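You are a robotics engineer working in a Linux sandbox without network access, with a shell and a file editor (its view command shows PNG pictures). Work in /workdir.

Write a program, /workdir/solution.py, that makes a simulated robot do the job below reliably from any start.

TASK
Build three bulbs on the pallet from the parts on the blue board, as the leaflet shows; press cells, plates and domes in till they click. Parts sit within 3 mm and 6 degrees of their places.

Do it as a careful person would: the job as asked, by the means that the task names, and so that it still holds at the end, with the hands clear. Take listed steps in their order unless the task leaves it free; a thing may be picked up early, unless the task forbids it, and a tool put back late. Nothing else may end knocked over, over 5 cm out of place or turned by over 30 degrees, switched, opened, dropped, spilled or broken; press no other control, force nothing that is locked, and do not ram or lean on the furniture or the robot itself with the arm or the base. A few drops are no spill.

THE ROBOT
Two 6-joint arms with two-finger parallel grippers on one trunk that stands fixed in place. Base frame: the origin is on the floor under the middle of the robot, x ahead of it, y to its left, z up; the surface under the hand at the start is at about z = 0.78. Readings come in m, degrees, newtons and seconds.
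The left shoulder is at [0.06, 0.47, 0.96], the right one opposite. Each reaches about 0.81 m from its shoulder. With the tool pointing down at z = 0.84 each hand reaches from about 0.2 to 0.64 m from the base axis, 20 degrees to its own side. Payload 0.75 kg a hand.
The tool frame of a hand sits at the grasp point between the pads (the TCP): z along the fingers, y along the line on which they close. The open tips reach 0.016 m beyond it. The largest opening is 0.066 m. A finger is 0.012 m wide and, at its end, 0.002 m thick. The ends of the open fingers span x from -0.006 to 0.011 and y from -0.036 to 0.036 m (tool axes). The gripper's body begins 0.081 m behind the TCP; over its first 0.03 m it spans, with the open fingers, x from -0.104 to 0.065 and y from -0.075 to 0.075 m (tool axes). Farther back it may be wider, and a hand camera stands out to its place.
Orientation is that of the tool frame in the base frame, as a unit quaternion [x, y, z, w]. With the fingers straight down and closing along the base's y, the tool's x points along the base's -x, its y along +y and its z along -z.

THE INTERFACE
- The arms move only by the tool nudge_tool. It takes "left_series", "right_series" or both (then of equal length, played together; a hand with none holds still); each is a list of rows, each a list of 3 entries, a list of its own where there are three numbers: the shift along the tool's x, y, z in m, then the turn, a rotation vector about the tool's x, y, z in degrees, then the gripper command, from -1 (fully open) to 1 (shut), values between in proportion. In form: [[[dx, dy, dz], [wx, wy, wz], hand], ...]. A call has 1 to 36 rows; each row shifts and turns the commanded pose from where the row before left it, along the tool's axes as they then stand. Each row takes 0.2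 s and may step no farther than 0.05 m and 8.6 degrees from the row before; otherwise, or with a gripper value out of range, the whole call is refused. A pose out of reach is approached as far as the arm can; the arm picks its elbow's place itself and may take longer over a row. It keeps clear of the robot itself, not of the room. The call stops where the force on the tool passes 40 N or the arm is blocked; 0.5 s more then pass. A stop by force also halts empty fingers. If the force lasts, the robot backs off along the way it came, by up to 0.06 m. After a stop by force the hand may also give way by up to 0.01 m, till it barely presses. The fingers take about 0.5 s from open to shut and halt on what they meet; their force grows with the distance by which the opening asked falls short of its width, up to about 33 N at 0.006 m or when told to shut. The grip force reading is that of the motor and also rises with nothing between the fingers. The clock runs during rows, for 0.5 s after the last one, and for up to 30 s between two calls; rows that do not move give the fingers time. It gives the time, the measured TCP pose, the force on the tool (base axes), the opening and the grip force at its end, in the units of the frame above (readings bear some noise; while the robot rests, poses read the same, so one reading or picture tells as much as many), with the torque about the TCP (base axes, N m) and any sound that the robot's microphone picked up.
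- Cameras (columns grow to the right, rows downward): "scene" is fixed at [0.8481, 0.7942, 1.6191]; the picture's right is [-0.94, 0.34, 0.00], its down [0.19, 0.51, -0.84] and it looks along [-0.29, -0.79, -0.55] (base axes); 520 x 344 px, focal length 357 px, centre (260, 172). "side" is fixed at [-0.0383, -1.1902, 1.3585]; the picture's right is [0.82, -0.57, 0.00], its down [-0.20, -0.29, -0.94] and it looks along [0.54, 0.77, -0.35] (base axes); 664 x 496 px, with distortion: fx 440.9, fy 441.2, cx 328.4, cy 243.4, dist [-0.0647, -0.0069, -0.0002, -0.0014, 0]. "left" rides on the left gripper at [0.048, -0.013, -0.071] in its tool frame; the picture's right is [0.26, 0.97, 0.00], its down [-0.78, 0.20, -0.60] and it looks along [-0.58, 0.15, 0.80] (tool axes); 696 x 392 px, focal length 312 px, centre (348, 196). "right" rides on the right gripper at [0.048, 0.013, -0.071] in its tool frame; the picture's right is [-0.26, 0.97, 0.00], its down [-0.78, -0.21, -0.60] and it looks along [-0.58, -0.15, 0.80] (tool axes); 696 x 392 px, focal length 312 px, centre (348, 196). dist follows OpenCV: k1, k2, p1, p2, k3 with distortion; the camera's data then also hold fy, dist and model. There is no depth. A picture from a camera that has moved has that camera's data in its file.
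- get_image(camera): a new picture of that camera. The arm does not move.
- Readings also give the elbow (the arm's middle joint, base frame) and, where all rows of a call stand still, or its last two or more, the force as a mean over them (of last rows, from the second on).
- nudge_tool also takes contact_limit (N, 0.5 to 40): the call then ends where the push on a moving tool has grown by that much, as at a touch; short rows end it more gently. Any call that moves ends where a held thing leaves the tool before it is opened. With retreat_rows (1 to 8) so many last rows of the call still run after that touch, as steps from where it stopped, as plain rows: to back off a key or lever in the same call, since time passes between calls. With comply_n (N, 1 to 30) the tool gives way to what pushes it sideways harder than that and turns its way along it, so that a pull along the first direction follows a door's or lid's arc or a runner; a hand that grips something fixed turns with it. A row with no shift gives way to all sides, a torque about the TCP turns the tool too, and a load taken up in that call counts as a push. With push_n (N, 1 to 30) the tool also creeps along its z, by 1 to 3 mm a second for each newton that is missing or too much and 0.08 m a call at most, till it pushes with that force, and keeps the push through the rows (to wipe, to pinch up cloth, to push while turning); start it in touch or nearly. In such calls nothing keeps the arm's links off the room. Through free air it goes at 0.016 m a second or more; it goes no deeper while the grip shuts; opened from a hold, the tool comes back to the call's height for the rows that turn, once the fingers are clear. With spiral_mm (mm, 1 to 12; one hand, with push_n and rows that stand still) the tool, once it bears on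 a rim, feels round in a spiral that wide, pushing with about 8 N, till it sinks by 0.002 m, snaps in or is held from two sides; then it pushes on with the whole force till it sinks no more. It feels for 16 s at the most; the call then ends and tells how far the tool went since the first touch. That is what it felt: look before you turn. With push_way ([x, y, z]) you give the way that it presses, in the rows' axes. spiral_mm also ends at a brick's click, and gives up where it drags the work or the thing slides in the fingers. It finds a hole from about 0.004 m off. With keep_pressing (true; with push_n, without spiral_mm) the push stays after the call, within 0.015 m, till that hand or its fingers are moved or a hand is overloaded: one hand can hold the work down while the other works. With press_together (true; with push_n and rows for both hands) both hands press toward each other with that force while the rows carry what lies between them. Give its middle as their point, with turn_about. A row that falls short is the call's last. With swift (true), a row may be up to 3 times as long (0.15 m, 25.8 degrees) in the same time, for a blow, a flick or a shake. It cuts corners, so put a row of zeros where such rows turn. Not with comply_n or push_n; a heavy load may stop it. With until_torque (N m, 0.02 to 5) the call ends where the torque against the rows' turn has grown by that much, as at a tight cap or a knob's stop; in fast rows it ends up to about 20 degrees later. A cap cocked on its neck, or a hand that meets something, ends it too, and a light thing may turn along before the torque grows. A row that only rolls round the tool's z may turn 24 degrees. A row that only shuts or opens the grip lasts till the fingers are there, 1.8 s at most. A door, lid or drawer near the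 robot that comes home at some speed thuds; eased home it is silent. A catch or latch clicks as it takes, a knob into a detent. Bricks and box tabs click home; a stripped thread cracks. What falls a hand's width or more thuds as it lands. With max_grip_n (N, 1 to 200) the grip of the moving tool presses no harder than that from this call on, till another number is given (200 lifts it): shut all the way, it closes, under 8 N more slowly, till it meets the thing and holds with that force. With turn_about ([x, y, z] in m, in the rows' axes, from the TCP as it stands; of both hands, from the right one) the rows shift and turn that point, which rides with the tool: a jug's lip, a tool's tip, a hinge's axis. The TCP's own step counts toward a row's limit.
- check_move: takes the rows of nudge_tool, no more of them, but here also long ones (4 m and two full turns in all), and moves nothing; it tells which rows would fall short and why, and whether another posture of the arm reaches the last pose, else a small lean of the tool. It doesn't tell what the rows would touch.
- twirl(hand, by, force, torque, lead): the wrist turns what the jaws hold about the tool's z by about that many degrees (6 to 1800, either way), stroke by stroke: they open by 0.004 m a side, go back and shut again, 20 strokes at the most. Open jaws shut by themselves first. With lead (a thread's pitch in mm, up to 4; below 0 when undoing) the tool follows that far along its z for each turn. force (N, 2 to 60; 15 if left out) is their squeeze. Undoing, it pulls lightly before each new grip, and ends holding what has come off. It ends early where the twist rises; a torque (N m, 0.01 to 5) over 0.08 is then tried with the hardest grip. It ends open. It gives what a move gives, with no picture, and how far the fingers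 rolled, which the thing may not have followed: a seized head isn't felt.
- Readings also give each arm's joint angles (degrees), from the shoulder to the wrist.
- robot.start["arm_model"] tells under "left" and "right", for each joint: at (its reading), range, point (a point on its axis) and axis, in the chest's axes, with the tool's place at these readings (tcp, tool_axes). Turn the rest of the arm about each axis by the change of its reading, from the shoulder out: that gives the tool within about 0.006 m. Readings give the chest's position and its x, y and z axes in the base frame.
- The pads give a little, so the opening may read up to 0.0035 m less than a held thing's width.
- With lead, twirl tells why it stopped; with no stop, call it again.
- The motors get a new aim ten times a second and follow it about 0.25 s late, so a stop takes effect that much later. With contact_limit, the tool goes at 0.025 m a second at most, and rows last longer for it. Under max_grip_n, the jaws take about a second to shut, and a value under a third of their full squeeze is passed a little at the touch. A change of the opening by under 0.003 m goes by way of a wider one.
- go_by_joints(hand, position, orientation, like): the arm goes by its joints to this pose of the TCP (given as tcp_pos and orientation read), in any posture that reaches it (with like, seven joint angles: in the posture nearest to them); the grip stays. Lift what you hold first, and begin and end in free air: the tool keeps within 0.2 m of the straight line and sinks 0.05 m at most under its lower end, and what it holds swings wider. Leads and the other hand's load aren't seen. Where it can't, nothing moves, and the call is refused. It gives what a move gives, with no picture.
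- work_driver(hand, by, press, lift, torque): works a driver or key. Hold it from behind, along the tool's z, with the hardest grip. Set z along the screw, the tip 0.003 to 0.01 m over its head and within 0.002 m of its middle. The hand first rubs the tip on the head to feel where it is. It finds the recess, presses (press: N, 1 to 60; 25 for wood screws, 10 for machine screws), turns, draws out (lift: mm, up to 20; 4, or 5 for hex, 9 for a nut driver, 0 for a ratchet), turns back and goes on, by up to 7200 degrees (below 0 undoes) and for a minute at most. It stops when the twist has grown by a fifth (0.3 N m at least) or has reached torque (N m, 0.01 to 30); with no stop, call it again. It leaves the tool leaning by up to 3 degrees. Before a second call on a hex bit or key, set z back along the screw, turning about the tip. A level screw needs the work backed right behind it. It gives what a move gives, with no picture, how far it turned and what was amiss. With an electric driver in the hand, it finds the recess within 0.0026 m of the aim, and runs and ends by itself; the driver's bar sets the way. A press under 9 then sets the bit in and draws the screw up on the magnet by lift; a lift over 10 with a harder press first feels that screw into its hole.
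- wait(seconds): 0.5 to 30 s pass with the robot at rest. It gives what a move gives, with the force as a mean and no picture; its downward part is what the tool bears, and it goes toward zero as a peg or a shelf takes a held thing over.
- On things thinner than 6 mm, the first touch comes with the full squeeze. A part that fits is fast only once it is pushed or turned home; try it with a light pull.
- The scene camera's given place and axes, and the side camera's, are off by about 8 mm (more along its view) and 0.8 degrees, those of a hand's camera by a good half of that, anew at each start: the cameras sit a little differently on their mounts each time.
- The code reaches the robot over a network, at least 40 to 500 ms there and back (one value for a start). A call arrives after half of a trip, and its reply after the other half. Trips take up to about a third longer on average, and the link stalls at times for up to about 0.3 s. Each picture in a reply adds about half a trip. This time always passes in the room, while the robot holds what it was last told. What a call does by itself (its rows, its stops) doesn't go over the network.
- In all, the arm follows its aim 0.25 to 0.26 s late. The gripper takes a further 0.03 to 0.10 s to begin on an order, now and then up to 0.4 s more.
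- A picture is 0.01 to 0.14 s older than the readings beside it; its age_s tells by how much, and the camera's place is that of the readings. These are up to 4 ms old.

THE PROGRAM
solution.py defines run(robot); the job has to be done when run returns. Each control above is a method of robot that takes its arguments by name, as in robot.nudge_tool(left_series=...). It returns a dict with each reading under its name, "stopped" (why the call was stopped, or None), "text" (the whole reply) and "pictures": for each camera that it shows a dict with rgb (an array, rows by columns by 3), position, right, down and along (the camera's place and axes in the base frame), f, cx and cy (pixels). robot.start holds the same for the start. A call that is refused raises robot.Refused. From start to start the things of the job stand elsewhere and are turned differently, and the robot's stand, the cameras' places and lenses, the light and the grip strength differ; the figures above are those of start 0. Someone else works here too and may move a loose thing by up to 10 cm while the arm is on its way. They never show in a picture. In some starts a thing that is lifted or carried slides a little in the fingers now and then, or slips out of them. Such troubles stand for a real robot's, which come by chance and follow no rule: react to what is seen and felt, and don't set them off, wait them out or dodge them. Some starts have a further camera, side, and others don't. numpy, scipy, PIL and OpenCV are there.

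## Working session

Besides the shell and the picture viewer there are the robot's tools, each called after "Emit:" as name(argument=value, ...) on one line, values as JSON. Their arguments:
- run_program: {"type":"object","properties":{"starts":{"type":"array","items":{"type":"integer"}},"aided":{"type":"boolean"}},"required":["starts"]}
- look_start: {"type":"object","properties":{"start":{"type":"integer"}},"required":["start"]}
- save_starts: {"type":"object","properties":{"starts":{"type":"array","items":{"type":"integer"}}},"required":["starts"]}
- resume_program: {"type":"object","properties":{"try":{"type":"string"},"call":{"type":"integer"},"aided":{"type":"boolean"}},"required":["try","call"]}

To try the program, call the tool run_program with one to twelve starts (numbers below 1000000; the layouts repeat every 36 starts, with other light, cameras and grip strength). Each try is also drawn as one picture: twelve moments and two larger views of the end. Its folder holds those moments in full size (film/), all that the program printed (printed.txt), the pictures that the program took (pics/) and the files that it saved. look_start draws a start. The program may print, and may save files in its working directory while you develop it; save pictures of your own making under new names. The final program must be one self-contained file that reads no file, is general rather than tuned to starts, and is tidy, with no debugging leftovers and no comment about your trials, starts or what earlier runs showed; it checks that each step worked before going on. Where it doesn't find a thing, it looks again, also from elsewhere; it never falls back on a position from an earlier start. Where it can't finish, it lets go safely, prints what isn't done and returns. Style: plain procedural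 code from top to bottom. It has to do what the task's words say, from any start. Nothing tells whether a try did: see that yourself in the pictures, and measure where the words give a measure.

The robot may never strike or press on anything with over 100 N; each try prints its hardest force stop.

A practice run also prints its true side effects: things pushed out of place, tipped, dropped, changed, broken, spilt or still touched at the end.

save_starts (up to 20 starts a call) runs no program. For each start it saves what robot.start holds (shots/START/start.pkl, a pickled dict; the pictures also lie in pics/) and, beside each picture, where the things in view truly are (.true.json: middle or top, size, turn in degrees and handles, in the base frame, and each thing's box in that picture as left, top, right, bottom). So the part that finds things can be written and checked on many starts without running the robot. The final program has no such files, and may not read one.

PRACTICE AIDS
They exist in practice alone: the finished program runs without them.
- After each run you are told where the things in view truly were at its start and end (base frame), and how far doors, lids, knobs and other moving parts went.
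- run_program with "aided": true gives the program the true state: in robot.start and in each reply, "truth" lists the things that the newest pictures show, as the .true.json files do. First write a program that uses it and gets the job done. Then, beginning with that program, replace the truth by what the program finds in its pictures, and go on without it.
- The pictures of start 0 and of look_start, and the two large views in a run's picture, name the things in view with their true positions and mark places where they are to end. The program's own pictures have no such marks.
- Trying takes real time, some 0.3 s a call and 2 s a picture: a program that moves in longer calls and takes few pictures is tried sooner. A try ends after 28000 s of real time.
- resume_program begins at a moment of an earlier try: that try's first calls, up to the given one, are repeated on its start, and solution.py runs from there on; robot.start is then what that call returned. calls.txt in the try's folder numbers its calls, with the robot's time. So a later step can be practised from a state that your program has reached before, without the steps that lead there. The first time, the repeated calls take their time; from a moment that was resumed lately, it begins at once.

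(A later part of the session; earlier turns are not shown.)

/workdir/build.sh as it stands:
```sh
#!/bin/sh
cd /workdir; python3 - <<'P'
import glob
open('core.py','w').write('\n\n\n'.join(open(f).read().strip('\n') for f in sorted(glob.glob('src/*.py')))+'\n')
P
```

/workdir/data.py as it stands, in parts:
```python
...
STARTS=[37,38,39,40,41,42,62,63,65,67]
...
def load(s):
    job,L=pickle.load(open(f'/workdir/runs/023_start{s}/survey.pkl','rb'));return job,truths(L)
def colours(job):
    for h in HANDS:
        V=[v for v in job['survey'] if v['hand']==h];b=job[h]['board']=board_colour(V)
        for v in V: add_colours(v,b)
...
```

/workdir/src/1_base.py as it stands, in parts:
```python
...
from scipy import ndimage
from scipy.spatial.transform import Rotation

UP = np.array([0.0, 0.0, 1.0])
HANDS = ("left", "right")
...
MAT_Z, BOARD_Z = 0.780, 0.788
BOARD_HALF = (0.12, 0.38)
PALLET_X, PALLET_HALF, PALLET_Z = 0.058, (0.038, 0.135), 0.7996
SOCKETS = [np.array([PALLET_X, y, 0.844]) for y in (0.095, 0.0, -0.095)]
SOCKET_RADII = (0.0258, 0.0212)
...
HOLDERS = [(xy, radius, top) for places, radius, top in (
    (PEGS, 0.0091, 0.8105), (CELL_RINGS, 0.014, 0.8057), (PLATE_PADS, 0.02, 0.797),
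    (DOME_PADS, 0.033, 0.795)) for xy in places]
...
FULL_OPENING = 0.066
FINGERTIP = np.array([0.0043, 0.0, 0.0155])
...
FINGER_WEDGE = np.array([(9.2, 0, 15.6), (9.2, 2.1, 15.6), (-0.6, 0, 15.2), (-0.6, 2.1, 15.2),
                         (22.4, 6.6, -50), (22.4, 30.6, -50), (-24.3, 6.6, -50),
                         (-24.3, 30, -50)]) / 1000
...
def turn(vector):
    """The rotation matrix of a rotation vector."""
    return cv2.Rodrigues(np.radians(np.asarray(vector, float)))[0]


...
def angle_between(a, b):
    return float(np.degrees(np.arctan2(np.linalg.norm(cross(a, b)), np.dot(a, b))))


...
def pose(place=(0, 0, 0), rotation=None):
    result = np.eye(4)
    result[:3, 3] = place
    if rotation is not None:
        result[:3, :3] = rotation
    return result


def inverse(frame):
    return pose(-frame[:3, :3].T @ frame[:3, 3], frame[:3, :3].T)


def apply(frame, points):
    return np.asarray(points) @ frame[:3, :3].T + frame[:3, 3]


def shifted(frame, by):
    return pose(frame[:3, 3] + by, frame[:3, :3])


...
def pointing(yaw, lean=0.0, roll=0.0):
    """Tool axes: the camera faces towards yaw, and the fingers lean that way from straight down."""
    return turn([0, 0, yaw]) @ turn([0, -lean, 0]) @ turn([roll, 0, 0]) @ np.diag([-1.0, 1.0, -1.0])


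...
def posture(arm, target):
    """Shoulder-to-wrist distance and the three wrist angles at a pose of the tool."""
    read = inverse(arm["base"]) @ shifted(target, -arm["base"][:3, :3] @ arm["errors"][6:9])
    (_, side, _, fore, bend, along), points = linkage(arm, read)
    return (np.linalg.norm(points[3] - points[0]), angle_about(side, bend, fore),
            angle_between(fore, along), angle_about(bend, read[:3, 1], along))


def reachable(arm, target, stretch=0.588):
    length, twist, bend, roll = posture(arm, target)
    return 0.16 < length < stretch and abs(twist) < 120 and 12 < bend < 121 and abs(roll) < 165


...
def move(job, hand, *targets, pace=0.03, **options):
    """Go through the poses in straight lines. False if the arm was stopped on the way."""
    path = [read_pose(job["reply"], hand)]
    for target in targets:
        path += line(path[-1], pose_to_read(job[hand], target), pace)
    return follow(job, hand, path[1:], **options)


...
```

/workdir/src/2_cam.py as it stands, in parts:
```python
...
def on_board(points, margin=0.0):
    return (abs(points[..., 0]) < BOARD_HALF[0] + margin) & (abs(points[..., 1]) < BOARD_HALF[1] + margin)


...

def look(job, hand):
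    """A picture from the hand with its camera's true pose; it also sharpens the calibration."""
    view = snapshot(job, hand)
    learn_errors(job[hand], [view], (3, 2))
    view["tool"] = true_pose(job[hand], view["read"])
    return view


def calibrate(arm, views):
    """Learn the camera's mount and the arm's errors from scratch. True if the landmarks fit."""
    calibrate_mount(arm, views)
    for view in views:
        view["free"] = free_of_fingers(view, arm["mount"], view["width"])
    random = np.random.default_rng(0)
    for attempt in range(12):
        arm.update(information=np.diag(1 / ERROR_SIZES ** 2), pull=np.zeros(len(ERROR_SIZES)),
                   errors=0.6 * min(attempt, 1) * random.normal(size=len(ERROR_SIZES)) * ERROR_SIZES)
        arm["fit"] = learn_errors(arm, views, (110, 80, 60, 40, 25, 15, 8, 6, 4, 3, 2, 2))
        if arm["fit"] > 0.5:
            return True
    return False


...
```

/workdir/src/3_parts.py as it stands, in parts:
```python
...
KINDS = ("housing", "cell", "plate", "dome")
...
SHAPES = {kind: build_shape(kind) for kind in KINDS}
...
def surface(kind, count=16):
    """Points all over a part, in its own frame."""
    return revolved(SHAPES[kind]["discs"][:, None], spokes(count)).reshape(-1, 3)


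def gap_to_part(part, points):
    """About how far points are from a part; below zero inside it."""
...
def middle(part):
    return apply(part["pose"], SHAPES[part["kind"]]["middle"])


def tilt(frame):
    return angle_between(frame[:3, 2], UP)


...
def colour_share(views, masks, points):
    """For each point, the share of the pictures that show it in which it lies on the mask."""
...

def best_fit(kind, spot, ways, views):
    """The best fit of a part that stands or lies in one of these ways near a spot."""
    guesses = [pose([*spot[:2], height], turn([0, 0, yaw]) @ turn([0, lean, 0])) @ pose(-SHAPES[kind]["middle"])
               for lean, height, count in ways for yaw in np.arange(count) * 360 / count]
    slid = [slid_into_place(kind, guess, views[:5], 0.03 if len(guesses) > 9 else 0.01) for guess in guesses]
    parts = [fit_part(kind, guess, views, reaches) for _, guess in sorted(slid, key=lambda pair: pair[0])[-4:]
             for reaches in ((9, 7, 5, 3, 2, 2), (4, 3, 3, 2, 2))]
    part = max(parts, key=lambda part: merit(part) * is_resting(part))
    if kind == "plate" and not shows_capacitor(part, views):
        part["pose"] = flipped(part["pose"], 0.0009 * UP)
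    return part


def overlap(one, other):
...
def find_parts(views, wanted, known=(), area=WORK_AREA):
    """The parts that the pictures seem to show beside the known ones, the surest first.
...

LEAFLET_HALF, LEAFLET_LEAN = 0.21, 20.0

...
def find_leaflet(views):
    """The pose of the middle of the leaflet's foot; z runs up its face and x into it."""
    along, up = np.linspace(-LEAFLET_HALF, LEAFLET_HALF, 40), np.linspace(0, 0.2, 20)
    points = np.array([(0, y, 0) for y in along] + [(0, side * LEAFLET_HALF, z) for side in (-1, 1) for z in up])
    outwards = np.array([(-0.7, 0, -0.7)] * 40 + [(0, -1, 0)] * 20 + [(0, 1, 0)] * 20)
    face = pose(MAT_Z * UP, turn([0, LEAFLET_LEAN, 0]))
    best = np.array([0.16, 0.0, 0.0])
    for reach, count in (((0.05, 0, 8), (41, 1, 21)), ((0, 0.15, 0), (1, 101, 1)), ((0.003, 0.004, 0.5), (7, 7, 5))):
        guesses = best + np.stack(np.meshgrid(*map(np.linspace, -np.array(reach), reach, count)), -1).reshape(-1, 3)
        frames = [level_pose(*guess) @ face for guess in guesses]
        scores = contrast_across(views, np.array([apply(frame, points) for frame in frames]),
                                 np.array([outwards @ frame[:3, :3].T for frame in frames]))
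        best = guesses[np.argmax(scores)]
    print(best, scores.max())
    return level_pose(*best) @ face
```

```bash
cd /workdir && python3 - <<'E'
s=open('src/3_parts.py').read()
s=s.replace("LEAFLET_HALF, LEAFLET_LEAN = 0.21, 20.0","LEAFLET_HALF, LEAFLET_LEAN = 0.21, 27.0").replace("    print(best, scores.max())\n","")
open('src/3_parts.py','w').write(s)
s=open('src/2_cam.py').read()
a=s.index('def look(');b=s.index('def calibrate(')
s=s[:a]+s[b:]
open('src/2_cam.py','w').write(s)
E
cat > src/4_plan.py <<'E'
# ---------------------------------------------------------------- keeping clear

def box_points(low, high, step):
    """Points on the faces of a box."""
    grid = np.stack(np.meshgrid(*[np.linspace(a, b, int((b - a) / step) + 2) for a, b in zip(low, high)]), -1)
    return grid[((grid == low) | (grid == high)).any(-1)]


# The gripper in the tool's frame: its carriage, its two cameras and its wrist; and one finger.
GRIPPER_BODY = np.vstack([box_points((-0.03, -0.075, -0.1), (0.03, 0.075, -0.055), 0.02),
                          box_points((0.04, -0.035, -0.095), (0.065, 0.035, -0.065), 0.02),
                          box_points((-0.108, -0.03, -0.135), (-0.055, 0.03, -0.085), 0.02),
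                          box_points((-0.035, -0.04, -0.24), (0.035, 0.04, -0.12), 0.035)])
FINGER = np.vstack([(1 - share) * corners[:4] + share * corners[4:] for share in np.linspace(0, 1, 7)
                    for corners in (FINGER_WEDGE, (FINGER_WEDGE + FINGER_WEDGE[[2, 3, 1, 0, 6, 7, 5, 4]]) / 2)])
# The table, the board, and what stands behind and beside the work: the belt's things, the press, the trays.
FURNITURE = [((-0.16, -9, 0), (9, 9, MAT_Z)),
             ((-BOARD_HALF[0], -BOARD_HALF[1], 0), (*BOARD_HALF, BOARD_Z)),
             ((0.23, -9, 0), (9, 9, 0.87)), ((0.29, -9, 0), (9, 9, 9)),
             ((-0.16, -9, 0), (9, -0.57, 0.85)), ((-0.16, 0.62, 0), (9, 9, 0.87))]


def gripper_points(width):
    finger = FINGER + [0, width / 2, 0]
    return np.vstack([GRIPPER_BODY, finger, finger * [1, -1, 1]])


def gap_to_box(points, low, high):
    return np.maximum(np.array(low) - points, points - np.array(high)).max(-1)


def socket_top(job, socket):
    return apply(job["pallet"], SOCKETS[socket])


def gaps(job, points, skip=()):
    """About how far each point is from the nearest thing, the parts to be skipped aside."""
    gap = np.min([gap_to_box(points, *box) for box in FURNITURE] + [gap_to_box(
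        apply(inverse(job["leaflet"]), points), (0, -LEAFLET_HALF, -0.1), (0.2, LEAFLET_HALF, 0.3))], axis=0)
    low = points[..., 2] < 0.96
    spots = points[low]
    near = [gap[low], gap_to_box(apply(inverse(job["pallet"]), spots), (PALLET_X - PALLET_HALF[0], -PALLET_HALF[1], 0),
                                 (PALLET_X + PALLET_HALF[0], PALLET_HALF[1], PALLET_Z))]
    posts = HOLDERS + [(top[:2], SOCKET_RADII[0], top[2]) for top in apply(job["pallet"], SOCKETS)]
    near += [np.maximum(np.hypot(spots[:, 0] - x, spots[:, 1] - y) - radius, spots[:, 2] - top)
             for (x, y), radius, top in posts]
    near += [gap_to_part(part, spots) for part in job["parts"] if not any(part is other for other in skip)]
    gap[low] = np.min(near, axis=0)
    return gap


def room_for(job, tools, width, skip=()):
    """For each pose of the tool, the room that is left beyond a margin that grows from the tips on."""
    points = gripper_points(width)
    margins = np.minimum(0.0015 + 0.08 * (FINGERTIP[2] - points[:, 2]), 0.012)
    return (gaps(job, np.array([apply(tool, points) for tool in tools]), skip) - margins).min(1)


# ---------------------------------------------------------------- ways to hold the parts

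DOME_CENTRE = 0.007 * UP
HOVER = 0.045


def make_grasp(kind, spot, depth, lean, width, force, reads, cost):
    """Fingers that close along the part's y at a spot of it, lean about that line and reach so deep
    past it; how far they open before, how hard they squeeze, and what opening then reads."""
    axes = pointing(0, lean)
    tip = np.array(spot) + depth * axes[:, 2]
    return {"kind": kind, "tool": pose(tip - axes @ FINGERTIP, axes), "spot": np.array(spot), "lean": lean,
            "width": width, "force": force, "reads": reads, "cost": cost + (lean / 60) ** 2}


def lip_grasps(lean):
    height = 0.0675 + 0.003 * abs(np.sin(np.radians(lean)))
    return [make_grasp("housing", (0, side * 0.0322, height), 0, lean, 0.018, 14, (0.0006, 0.0045), 0)
            for side in (-1, 1)]


GRASPS = ([grasp for lean in (-30, -15, 0, 15, 30, 42) for grasp in lip_grasps(lean)]
          + [make_grasp("housing", (0, 0, 0.04), 0.002, lean, 0.062, 15, (0.036, 0.052), -0.5) for lean in (65, 75, 90)]
          + [make_grasp("cell", (0, 0, 0.06), 0.003, lean, 0.036, 25, (0.015, 0.027), 0)
             for lean in (-75, -60, -45, -30, -15, 0, 15, 30, 45, 60, 75)]
          + [make_grasp("plate", (0, 0, 0.0088), 0.003, lean, 0.026, 30, (0.007, 0.013), 0)
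             for lean in (-30, -15, 0, 15, 30, 45)]
          + [make_grasp("dome", DOME_CENTRE, -0.008, lean, FULL_OPENING, 15, (0.052, 0.0652), 0)
             for lean in (-30, -15, 0, 15, 30, 45)])


def backed_off(tool, distance=HOVER):
    return shifted(tool, -distance * tool[:3, 2])


def strain(arm, tool):
    """What it costs the arm to work at a pose: it is least exact when stretched or near its limits."""
    length, twist, bend, roll = posture(arm, tool)
    if not reachable(arm, tool):
        return np.inf
    return sum(max(excess, 0) ** 2 for excess in (
        (length - 0.51) / 0.035, (0.25 - length) / 0.03, (abs(twist) - 40) / 40, (35 - bend) / 10, (bend - 108) / 8,
        (abs(roll) - 130) / 20, abs(roll) / 150, angle_between(tool[:3, 2], -UP) / 45))


def working_poses(job, part, skip):
    """For each hand and grasp, the cheapest pose of the tool at a part that can be reached,
    left again and is clear of everything: {(hand, number of the grasp): (cost, pose)}."""
    best = {}
    for number, grasp in enumerate(GRASPS):
        if grasp["kind"] != part["kind"]:
            continue
        options = []
        for spin in np.arange(0, 360, 15):
            tool = part["pose"] @ pose(rotation=turn([0, 0, spin])) @ grasp["tool"]
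            awkward = 3 * np.sin(np.radians(spin)) ** 2 if part.get("sided") else 0
            for hand in HANDS if tool[2, 2] < -0.15 else ():
                cost = strain(job[hand], tool)
                if cost < np.inf and reachable(job[hand], shifted(tool, 0.03 * UP), stretch=0.597):
                    options.append((cost + awkward + 6 * tool[2, 1] ** 2, hand, tool))
        if options:
            rooms = np.min([room_for(job, [backed_off(tool, back) for _, _, tool in options], grasp["width"], skip)
                            for back in (0, 0.02)], axis=0)
            for (cost, hand, tool), room in zip(options, rooms):
                cost += 4 * max(1 - room / 0.006, 0) ** 2
                if room > 0 and cost < best.get((hand, number), (np.inf,))[0]:
                    best[hand, number] = (cost, tool)
    return best


# ---------------------------------------------------------------- planning a move

# The height of each part's foot in a finished bulb.
SEAT_Z = {"housing": 0.813, "cell": 0.803, "plate": 0.879, "dome": 0.883}


def bulb_parts(job, socket):
    return [part for part in job["parts"] if part.get("socket") == socket]


def seat(job, kind, socket):
    """Where a part belongs in one of the bulbs."""
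    housings = [part for part in bulb_parts(job, socket) if part["kind"] == "housing" != kind]
    over = apply(housings[0]["pose"], (SEAT_Z[kind] - SEAT_Z["housing"]) * UP) if housings else socket_top(job, socket)
    return {"kind": kind, "pose": pose([*over[:2], SEAT_Z[kind]]), "socket": socket}


def seat_poses(job, kind, socket):
    target = seat(job, kind, socket)
    if kind == "cell":
        target["pose"] = shifted(target["pose"], 0.015 * UP)
    poses = working_poses(job, target, bulb_parts(job, socket))
    return {key: value for key, value in poses.items() if kind != "cell" or -45 <= GRASPS[key[1]]["lean"] <= 60}


def cheapest(picks, puts):
    """The cheapest hand and grasp that serve both ends of a move."""
    moves = [{"cost": picks[key][0] + puts[key][0] + GRASPS[key[1]]["cost"], "hand": key[0],
              "grasp": GRASPS[key[1]], "pick": picks[key][1], "put": puts[key][1]} for key in picks if key in puts]
    return min(moves, key=lambda option: option["cost"], default={"cost": np.inf})


def free_spots(job, part):
    """Upright poses of a part on the bare board with room around, the roomiest in each stretch of it."""
    xs, ys = np.meshgrid(np.arange(-0.11, 0.111, 0.01), np.arange(-0.36, 0.361, 0.01))
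    feet = np.stack([xs, ys, np.full_like(xs, BOARD_Z)], -1).reshape(-1, 3)
    body = surface(part["kind"], 12)
    feet = feet[on_board(feet, -SHAPES[part["kind"]]["corners"][0, 0] * 0.8 - 0.004)]
    lifted = dict(job, floor=False)
    rooms = gaps(lifted, feet[:, None] + body[::3], [part]).min(1)
    spots = []
    for k in np.argsort(-rooms):
        if rooms[k] > 0.005 and all(np.linalg.norm(feet[k] - spot["pose"][:3, 3]) > 0.055 for spot in spots):
            spots.append({"kind": part["kind"], "pose": pose(feet[k]), "room": rooms[k]})
    return spots


def plan_relay(job, part, picks, puts):
    """The cheapest move to a free spot from which the part can go on to its seat."""
    best = {"cost": np.inf}
    for spot in free_spots(job, part):
        there = working_poses(job, spot, [part])
        first = cheapest(picks, there)
        cost = first["cost"] + cheapest(there, puts)["cost"] + 3 * max(1 - spot["room"] / 0.015, 0) + RELAY_COST
        if cost < best["cost"]:
            best = dict(first, cost=cost, target=spot)
    return best


RELAY_COST = 5.0


def plan_move(job, parts, sockets):
    """The next move that brings one of these parts into or nearer to one of these sockets."""
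    kind = parts[0]["kind"]
    picks = [working_poses(job, part, [part]) for part in parts]
    puts = [seat_poses(job, kind, socket) for socket in sockets]
    direct = [[cheapest(pick, put) for put in puts] for pick in picks]
    pairs = zip(*linear_sum_assignment([[min(option["cost"], 15) for option in row] for row in direct]))
    for i, j in sorted(pairs, key=lambda pair: -min([cost for cost, _ in puts[pair[1]].values()], default=0)):
        best = dict(direct[i][j], target=seat(job, kind, sockets[j]))
        if best["cost"] > RELAY_COST + 4 and picks[i]:
            best = min(best, plan_relay(job, parts[i], picks[i], puts[j]), key=lambda option: option["cost"])
        if best["cost"] < np.inf:
            return dict(best, part=parts[i])
    return None
E
python3 - <<'E'
s=open('/workdir/src/4_plan.py').read()
s=s.replace('''    lifted = dict(job, floor=False)
    rooms = gaps(lifted, feet[:, None] + body[::3], [part]).min(1)''','''    rooms = gaps(job, feet[:, None] + body[::5], [part], furniture=[]).min(1)''').replace("def gaps(job, points, skip=()):","def gaps(job, points, skip=(), furniture=FURNITURE):").replace("for box in FURNITURE]","for box in furniture]")
open('/workdir/src/4_plan.py','w').write(s)
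s=open('/workdir/src/1_base.py').read()
s=s.replace("from scipy.spatial.transform","from scipy.optimize import linear_sum_assignment\nfrom scipy.spatial.transform")
open('/workdir/src/1_base.py','w').write(s)
s=open('/workdir/src/3_parts.py').read()
s=s.replace('''def best_fit(''','''def face_circuit_board(part, views):
    """Spin a cell's frame so that its x points to the green circuit board on its side."""
    masks = [(view["shares"][..., 1] > 1.2 * view["shares"][..., [0, 2]].max(2)).astype(np.float32) for view in views]
    board = np.array([(0.0105, y, z) for y in (-0.006, 0, 0.006) for z in (0.032, 0.04, 0.046, 0.06, 0.065, 0.07)])
    frames = [part["pose"] @ pose(rotation=turn([0, 0, spin])) for spin in range(0, 360, 10)]
    green = colour_share(views, masks, np.array([apply(frame, board) for frame in frames])).mean(1)
    part.update(pose=frames[np.argmax(ndimage.uniform_filter1d(green, 5, mode="wrap"))], sided=True)


def best_fit(''').replace('''0.0009 * UP)
    return part''','''0.0009 * UP)
    if kind == "cell":
        face_circuit_board(part, views)
    return dict(part, views=views)''')
open('/workdir/src/3_parts.py','w').write(s)
E
./build.sh; cat > pl.py <<'E'
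from data import *
import time,sys
from multiprocessing import Pool
def one(s):
    job,T=load(s);colours(job);V=job['survey'];P=find_parts(V,dict.fromkeys(KINDS,3))
    job['parts']=[p for k in KINDS for p in [q for q in P if q['kind']==k][:3]];job['pallet']=np.eye(4);job['leaflet']=find_leaflet(V)
    o=['== %d'%s,'  pcb err '+str([int((np.degrees(np.arctan2(p['pose'][1,0],p['pose'][0,0]))-min(T,key=lambda t:np.linalg.norm(t['c']-middle(p)))['yaw']+180)%360-180) for p in job['parts'] if p['kind']=='cell' and tilt(p['pose'])<9])]
    for k in KINDS:
        l=[];t0=time.time()
        for it in range(8):
            loose=[p for p in job['parts'] if p['kind']==k and 'socket' not in p];so=[i for i in range(3) if not any(p['kind']==k for p in bulb_parts(job,i))]
            if not loose or not so: break
            m=plan_move(job,loose,so)
            if not m: l.append('NONE');break
            l.append('%s%s t%d>%s L%d c%.0f'%(m['hand'][0],'N' if m['grasp']['width']==.062 else '',tilt(m['part']['pose']),m['target'].get('socket',m['target']['pose'][:2,3].round(2)),m['grasp']['lean'],m['cost']))
            m['part'].update(m['target']);m['part'].pop('sided',0)
        o.append('  %s %.0fs: '%(k,time.time()-t0)+' | '.join(l))
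    return '\n'.join(o)
if __name__=='__main__':
    cv2.setNumThreads(1)
    for o in Pool(2).imap(one,STARTS): print(o)
E
export OMP_NUM_THREADS=1 OPENBLAS_NUM_THREADS=1; python3 pl.py
```

```text
== 37
  pcb err [21, -13, -7]
  housing 5s: l t0>0 L15 c0 | l t0>1 L30 c2 | l t65>2 L42 c6
  cell 5s: l t0>0 L15 c1 | r t0>1 L30 c1 | r t0>2 L15 c0
  plate 2s: l t16>0 L30 c2 | r t10>1 L15 c0 | r t12>2 L0 c0
  dome 2s: r t15>0 L30 c3 | r t4>1 L15 c1 | r t4>2 L0 c0
== 38
  pcb err [52, 10, -13]
  housing 4s: l t72>0 L-30 c4 | r t0>1 L42 c3 | r t0>2 L30 c3
  cell 5s: l t0>0 L30 c3 | r t0>1 L0 c0 | r t2>2 L-45 c8
  plate 3s: r t0>0 L30 c2 | r t10>1 L15 c1 | r t0>2 L0 c0
  dome 2s: r t3>0 L15 c1 | r t10>1 L0 c0 | r t14>2 L-15 c0
== 39
  pcb err [5, -10]
  housing 5s: l t0>1 L30 c2 | l t0>0 L15 c0 | l t0>2 L42 c6
  cell 15s: r t42>[-0.1  -0.08] L-60 c11 | r t0>1 L15 c1 | l t0>0 L15 c1 | r t0>2 L0 c0
  plate 3s: r t16>1 L15 c1 | l t0>0 L15 c1 | r t0>2 L0 c0
  dome 2s: r t6>1 L15 c0 | r t8>0 L30 c2 | r t6>2 L0 c0
== 40
  pcb err [-5, -22]
  housing 15s: l t73>0 L-30 c4 | rN t73>2 L75 c14 | r t0>1 L42 c5
  cell 3s: r t0>0 L30 c2 | r t0>1 L30 c2 | NONE
  plate 2s: r t16>0 L15 c1 | r t0>1 L0 c0 | r t0>2 L0 c0
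  dome 2s: r t8>0 L15 c0 | r t3>1 L0 c0 | r t7>2 L0 c0
== 41
  pcb err [-14, 13]
  housing 16s: l t72>0 L-30 c3 | l t0>1 L42 c4 | lN t73>[-0.1   0.08] L75 c12 | r t0>2 L0 c0
  cell 3s: l t0>0 L30 c2 | r t0>1 L15 c1
  plate 2s: r t17>0 L30 c2 | r t1>1 L15 c0 | r t0>2 L0 c0
  dome 2s: r t6>0 L30 c1 | r t8>1 L15 c0 | r t3>2 L0 c0
== 42
  pcb err [8, -11]
  housing 4s: l t0>0 L30 c3 | r t0>2 L30 c3 | r t0>1 L30 c2
  cell 3s: l t2>0 L-45 c3 | r t0>1 L45 c6 | NONE
  plate 3s: r t9>0 L15 c0 | r t11>1 L0 c0 | r t0>2 L0 c0
  dome 2s: r t8>0 L15 c1 | r t2>1 L0 c0 | r t13>2 L-15 c0
== 62
  pcb err [-4, -9]
  housing 15s: l t0>0 L30 c2 | r t0>1 L30 c2 | lN t80>[-0.1   0.25] L75 c13 | r t0>2 L30 c1
  cell 17s: l t89>0 L-45 c12 | r t0>1 L15 c1 | r t0>2 L0 c0
  plate 3s: r t17>0 L15 c1 | r t12>1 L0 c0 | r t20>2 L-15 c0
  dome 3s: r t3>0 L15 c1 | r t2>1 L0 c0 | r t5>2 L0 c0
== 63
  pcb err [53, -17]
  housing 27s: l t72>0 L42 c6 | l t0>[-0.02  0.08] L42 c9 | r t0>1 L15 c1 | l t0>[-0.1   0.24] L0 c7 | r t0>2 L30 c2
  cell 3s: l t0>0 L45 c6 | r t0>2 L15 c0 | NONE
  plate 2s: r t11>0 L30 c2 | r t0>1 L15 c2 | r t0>2 L15 c1
  dome 3s: r t7>0 L30 c2 | r t9>1 L15 c1 | r t6>2 L15 c0
== 65
  pcb err [-8, 12]
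  housing 13s: l t0>0 L42 c5 | r t0>1 L30 c2 | l t0>[-0.02  0.08] L42 c8 | r t0>2 L15 c0
  cell 15s: l t0>0 L45 c6 | l t89>[-0.1   0.08] L-45 c12 | r t0>1 L15 c1 | r t0>2 L15 c0
  plate 2s: r t16>0 L30 c2 | r t1>1 L15 c1 | r t0>2 L15 c1
  dome 2s: r t8>0 L30 c2 | r t6>1 L15 c1 | r t8>2 L15 c1
== 67
  pcb err [-21, -16, 9]
  housing 5s: lN t72>0 L65 c6 | r t0>1 L42 c8 | r t0>2 L30 c2
  cell 5s: r t0>0 L30 c1 | r t1>1 L15 c0 | r t0>2 L0 c0
  plate 3s: r t11>0 L30 c1 | r t0>1 L15 c1 | r t0>2 L0 c0
  dome 2s: r t4>0 L30 c1 | r t6>1 L15 c0 | r t7>2 L0 c0
```

```bash
cd /workdir && wc -l src/*.py *.py && cat src/1_base.py
```

```text
   318 src/1_base.py
   284 src/2_cam.py
   346 src/3_parts.py
   203 src/4_plan.py
    80 src/5_go.py
  1239 core.py
    33 data.py
    19 det.py
    30 dev.py
    63 exp.py
    25 fing.py
    67 fing2.py
    35 geo.py
    26 kin.py
    38 kin2.py
   103 lm.py
    26 lm2.py
    15 mont.py
    21 pl.py
    13 plot.py
    13 rect.py
     7 solution.py
    19 t.py
    16 tab.py
  3039 total
"""Build three bulbs on the pallet: housings, then cells, then plates, then domes.

All places are in the board's frame: the origin lies on the floor under the middle of the blue
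board, x points away from the robot, y along the board and z up. Poses are 4 x 4 matrices,
lengths are metres and angles are degrees.
"""
import cv2
import numpy as np
from scipy import ndimage
from scipy.optimize import linear_sum_assignment
from scipy.spatial.transform import Rotation

UP = np.array([0.0, 0.0, 1.0])
HANDS = ("left", "right")

# The board and what is fixed on it.
MAT_Z, BOARD_Z = 0.780, 0.788
BOARD_HALF = (0.12, 0.38)
PALLET_X, PALLET_HALF, PALLET_Z = 0.058, (0.038, 0.135), 0.7996
SOCKETS = [np.array([PALLET_X, y, 0.844]) for y in (0.095, 0.0, -0.095)]
SOCKET_RADII = (0.0258, 0.0212)
PEGS = [(0.062, 0.210), (0.062, 0.322), (-0.055, 0.285)]
CELL_RINGS = [(-0.07, 0.055), (-0.07, 0.115), (-0.07, 0.175)]
PLATE_PADS = [(-0.07, -0.035), (-0.07, -0.130), (-0.07, -0.225)]
DOME_PADS = [(0.062, -0.210), (0.062, -0.322), (-0.055, -0.328)]
HOLDERS = [(xy, radius, top) for places, radius, top in (
    (PEGS, 0.0091, 0.8105), (CELL_RINGS, 0.014, 0.8057), (PLATE_PADS, 0.02, 0.797),
    (DOME_PADS, 0.033, 0.795)) for xy in places]

# The arm, and a finger in the tool's frame with y counted from half the opening.
UPPER_ARM, FOREARM, WRIST_TO_TCP = 0.3058, 0.2999, 0.1999
FULL_OPENING = 0.066
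FINGERTIP = np.array([0.0043, 0.0, 0.0155])
FINGER_EDGES = np.array([[(7.59, 0.05, 15.59), (-1.2, -0.14, 15.17)],
                         [(-1.18, 0.1, 13.5), (-17.01, 4.51, -30.0)],
                         [(18.33, 21.9, -30.0), (9.57, 3.02, 13.5)]]) / 1000
FINGER_WEDGE = np.array([(9.2, 0, 15.6), (9.2, 2.1, 15.6), (-0.6, 0, 15.2), (-0.6, 2.1, 15.2),
                         (22.4, 6.6, -50), (22.4, 30.6, -50), (-24.3, 6.6, -50),
                         (-24.3, 30, -50)]) / 1000
FINGER_ROOT = np.array([(x, y, z) for x, z in ((19, -36), (27, -45), (29, -52), (26, -59), (0, -59))
                        for y in (6, 31)]) / 1000


# ---------------------------------------------------------------- geometry

def unit(v):
    v = np.asarray(v, float)
    return v / (np.linalg.norm(v, axis=-1, keepdims=True) + 1e-12)


def cross(a, b):
    return np.array([a[1] * b[2] - a[2] * b[1], a[2] * b[0] - a[0] * b[2], a[0] * b[1] - a[1] * b[0]])


def turn(vector):
    """The rotation matrix of a rotation vector."""
    return cv2.Rodrigues(np.radians(np.asarray(vector, float)))[0]


def turn_vector(rotation):
    return Rotation.from_matrix(rotation).as_rotvec(degrees=True)


def angle_between(a, b):
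    return float(np.degrees(np.arctan2(np.linalg.norm(cross(a, b)), np.dot(a, b))))


def angle_about(a, b, axis):
    return float(np.degrees(np.arctan2(cross(a, b) @ axis, np.dot(a, b))))


def turn_onto(a, b):
    """The least rotation that takes direction a to direction b."""
    return turn(unit(cross(a, b)) * angle_between(a, b))


def pose(place=(0, 0, 0), rotation=None):
    result = np.eye(4)
    result[:3, 3] = place
    if rotation is not None:
        result[:3, :3] = rotation
    return result


def inverse(frame):
    return pose(-frame[:3, :3].T @ frame[:3, 3], frame[:3, :3].T)


def apply(frame, points):
    return np.asarray(points) @ frame[:3, :3].T + frame[:3, 3]


def shifted(frame, by):
    return pose(frame[:3, 3] + by, frame[:3, :3])


def nudged(frame, step):
    """The pose after a step of six numbers: a shift and a turn about its own origin."""
    return pose(frame[:3, 3] + step[:3], turn(step[3:6]) @ frame[:3, :3])


def step_between(a, b):
    return np.r_[b[:3, 3] - a[:3, 3], turn_vector(b[:3, :3] @ a[:3, :3].T)]


def turned_about(point, vector):
    rotation = turn(vector)
    return pose(point - rotation @ point, rotation)


def pointing(yaw, lean=0.0, roll=0.0):
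    """Tool axes: the camera faces towards yaw, and the fingers lean that way from straight down."""
    return turn([0, 0, yaw]) @ turn([0, -lean, 0]) @ turn([roll, 0, 0]) @ np.diag([-1.0, 1.0, -1.0])


def spokes(count):
    angles = np.arange(count) * 2 * np.pi / count
    return np.stack([np.cos(angles), np.sin(angles), 0 * angles], -1)


def circle(centre, radius, count):
    return np.asarray(centre) + radius * spokes(count)


# ---------------------------------------------------------------- the arms

# What the motors' readings miss: six joint offsets, the shoulder's place and tilt, and the
# tool's place and turn. These are the sizes to be expected of them.
ERROR_SIZES = np.array([3, 1, 1, 2.5, 2.5, 2.5] + [0.04, 0.04, 0.003, 0.4, 0.4]
                       + [0.002] * 3 + [0.4] * 3)


def read_pose(reply, hand):
    return pose(reply[hand + "_tcp_pos"], Rotation.from_quat(reply[hand + "_orientation"]).as_matrix())


def linkage(arm, read):
    """The joints' axes and a point on each, for a tool pose as the motors read it."""
    shoulder, along = arm["shoulder"], read[:3, 2]
    wrist = read[:3, 3] - WRIST_TO_TCP * along
    span = wrist - shoulder
    length = np.linalg.norm(span)
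    out = unit([span[0], span[1], 0.0])
    side = cross(UP, out)
    cosine = (UPPER_ARM ** 2 + length ** 2 - FOREARM ** 2) / (2 * UPPER_ARM * length)
    rise = np.arcsin(span[2] / length) + np.arccos(min(cosine, 1.0))
    elbow = shoulder + UPPER_ARM * (np.cos(rise) * out + np.sin(rise) * UP)
    fore = unit(wrist - elbow)
    return [UP, side, side, fore, unit(cross(fore, along)), along], [shoulder, shoulder, elbow] + [wrist] * 3


def true_pose(arm, read, errors=None):
    """Where the tool truly is, in the board's frame, when the motors read this pose."""
    errors = arm["errors"] if errors is None else errors
    result = arm["base"] @ pose(errors[6:9]) @ turned_about(arm["shoulder"], [*errors[9:11], 0])
    for axis, point, offset in zip(*linkage(arm, read), errors):
        result = result @ turned_about(point, axis * offset)
    return result @ read @ pose(errors[11:14], turn(errors[14:17]))


def pose_to_read(arm, target):
    """The reading at which the tool is truly at the target."""
    read = inverse(arm["base"]) @ target
    for _ in range(4):
        read = read @ inverse(true_pose(arm, read)) @ target
    return read


def posture(arm, target):
    """Shoulder-to-wrist distance and the three wrist angles at a pose of the tool."""
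    read = inverse(arm["base"]) @ shifted(target, -arm["base"][:3, :3] @ arm["errors"][6:9])
    (_, side, _, fore, bend, along), points = linkage(arm, read)
    return (np.linalg.norm(points[3] - points[0]), angle_about(side, bend, fore),
            angle_between(fore, along), angle_about(bend, read[:3, 1], along))


def reachable(arm, target, stretch=0.588):
    length, twist, bend, roll = posture(arm, target)
    return 0.16 < length < stretch and abs(twist) < 120 and 12 < bend < 121 and abs(roll) < 165


def outward(arm, place):
    """The direction, as a yaw, in which the arm reaches out to a place."""
    way = np.asarray(place)[:2] - apply(arm["base"], arm["shoulder"])[:2]
    return float(np.degrees(np.arctan2(way[1], way[0])))


def tool_pose(job, hand):
    return true_pose(job[hand], read_pose(job["reply"], hand))


def opening(job, hand):
    return job["reply"][hand + "_opening"]


def grip_for(width):
    return float(np.clip(1 - 2 * width / FULL_OPENING, -1, 1))


def jacobian(arm, read):
    """The tool's shift and turn for a degree of each joint."""
    return np.array([np.r_[np.radians(cross(axis, read[:3, 3] - point)), axis]
                     for axis, point in zip(*linkage(arm, read))]).T


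def play(arm, read):
    """How far each joint's command may go to either side before friction lets the joint follow."""
    reach = np.linalg.norm((read[:3, 3] - WRIST_TO_TCP * read[:3, 2] - arm["shoulder"])[:2])
    return np.array([0.3, 1.5 * reach, 0.33, 0.0, 0.0, 0.1])


def joint_step(arm, start, end):
    matrix = jacobian(arm, start) * np.array([200] * 3 + [1] * 3)[:, None]
    wanted = step_between(start, end) * np.array([200] * 3 + [1] * 3)
    return np.linalg.solve(matrix.T @ matrix + 1e-4 * np.eye(6), matrix.T @ wanted)


def send(job, hand, rows, **options):
    """Play rows on one hand, and keep track of the pose that it is commanded to."""
    arm = job[hand]
    reply = job["reply"] = job["robot"].nudge_tool(**{hand + "_series": rows}, **options)
    for shift, vector, _ in rows:
        arm["aim"] = arm["aim"] @ pose(shift, turn(vector))
    arm["grip"] = rows[-1][2]
    read = read_pose(reply, hand)
    lag = step_between(read, arm["aim"])
    if reply["stopped"] or "push_n" in options or np.linalg.norm(lag[:3]) > 0.04 or np.linalg.norm(lag[3:]) > 8:
        arm["aim"] = read
    return reply


def row_between(start, end, grip):
    step = step_between(start, end)
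    return [(start[:3, :3].T @ step[:3]).tolist(), (start[:3, :3].T @ step[3:]).tolist(), grip]


def line(start, end, pace):
    """Poses along a straight line, the start left out."""
    step = step_between(start, end)
    count = int(max(np.linalg.norm(step[:3]) / pace, np.linalg.norm(step[3:]) / min(7.5, 400 * pace))) + 1
    return [nudged(start, step * (k + 1) / count) for k in range(count)]


def still_rows(count, grip):
    return [[[0, 0, 0], [0, 0, 0], grip] for _ in range(count)]


def rows_along(arm, read, path):
    """Rows that take the tool through these readings: the command leads by what friction holds back."""
    rows, aim = [], arm["aim"]
    for place in path:
        limit = play(arm, place)
        arm["slack"] = np.clip(arm["slack"] + [4, 6, 2, 0, 0, 2] * joint_step(arm, read, place), -limit, limit)
        for command in line(aim, nudged(place, jacobian(arm, place) @ (arm["bias"] + arm["slack"])), 0.048):
            rows.append(row_between(aim, command, arm["grip"]))
            aim = command
        read = place
    return rows


def follow(job, hand, path, free=True, **options):
    """Play a path of readings. In free air, learn from where it ends. False if the arm was stopped."""
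    arm = job[hand]
    rows = rows_along(arm, read_pose(job["reply"], hand), path) + still_rows(1, arm["grip"])
    for k in range(0, len(rows), 36):
        if send(job, hand, rows[k:k + 36], **options)["stopped"]:
            return False
    if free:
        arm["bias"] = np.clip(joint_step(arm, read_pose(job["reply"], hand), arm["aim"]) - arm["slack"], -2.5, 2.5)
    return True


def move(job, hand, *targets, pace=0.03, **options):
    """Go through the poses in straight lines. False if the arm was stopped on the way."""
    path = [read_pose(job["reply"], hand)]
    for target in targets:
        path += line(path[-1], pose_to_read(job[hand], target), pace)
    return follow(job, hand, path[1:], **options)


def miss_at(job, hand, target, point):
    """What a point of the tool still lacks to its place at the target, and what the tool lacks in turn."""
    tool = tool_pose(job, hand)
    return np.r_[apply(target, point) - apply(tool, point), step_between(tool, target)[3:]]


def advance(job, hand, target, point, way, distance, pace=0.004, **options):
    """Go some distance along a way, and meanwhile bring a point of the tool onto the way's line
    through its place at the target. The wrist, which runs freely, does most of that."""
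    arm = job[hand]
    read = read_pose(job["reply"], hand)
    to_read = read[:3, :3] @ tool_pose(job, hand)[:3, :3].T
    miss = miss_at(job, hand, target, point)
    aside = 0.65 * np.r_[to_read @ (miss[:3] - way * (way @ miss[:3])), to_read @ miss[3:]]
    matrix = jacobian(arm, read)
    at_point = matrix + np.r_[np.cross(np.radians(matrix[3:].T), read[:3, :3] @ point).T, np.zeros((3, 6))]
    weights = 1 / np.array([0.0001] * 3 + [0.4] * 3)
    effort = np.diag(play(arm, read) / 0.07)
    joints = np.linalg.lstsq(np.r_[at_point * weights[:, None], effort], np.r_[aside * weights, np.zeros(6)])[0]
    end = shifted(nudged(read, matrix @ joints), to_read @ way * distance)
    return follow(job, hand, line(read, end, pace), **options)


def settle(job, hand, target, point=FINGERTIP, way=-UP, within=(0.0007, 0.001), stride=0.012, tries=14):
    """Bring a point of the tool to its place along a way: within so much aside, and so much along."""
    for _ in range(tries):
        miss = miss_at(job, hand, target, point)
        along = way @ miss[:3]
        there = abs(along) < within[1]
        if there and np.linalg.norm(miss[:3] - along * way) < within[0] and np.linalg.norm(miss[3:]) < 1.3:
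            return True
        if not advance(job, hand, target, point, way, 0.0 if there else np.clip(0.8 * along, -stride, stride)):
            break
    return False


def set_grip(job, hand, grip, **options):
    return send(job, hand, still_rows(3, grip), **options)
```

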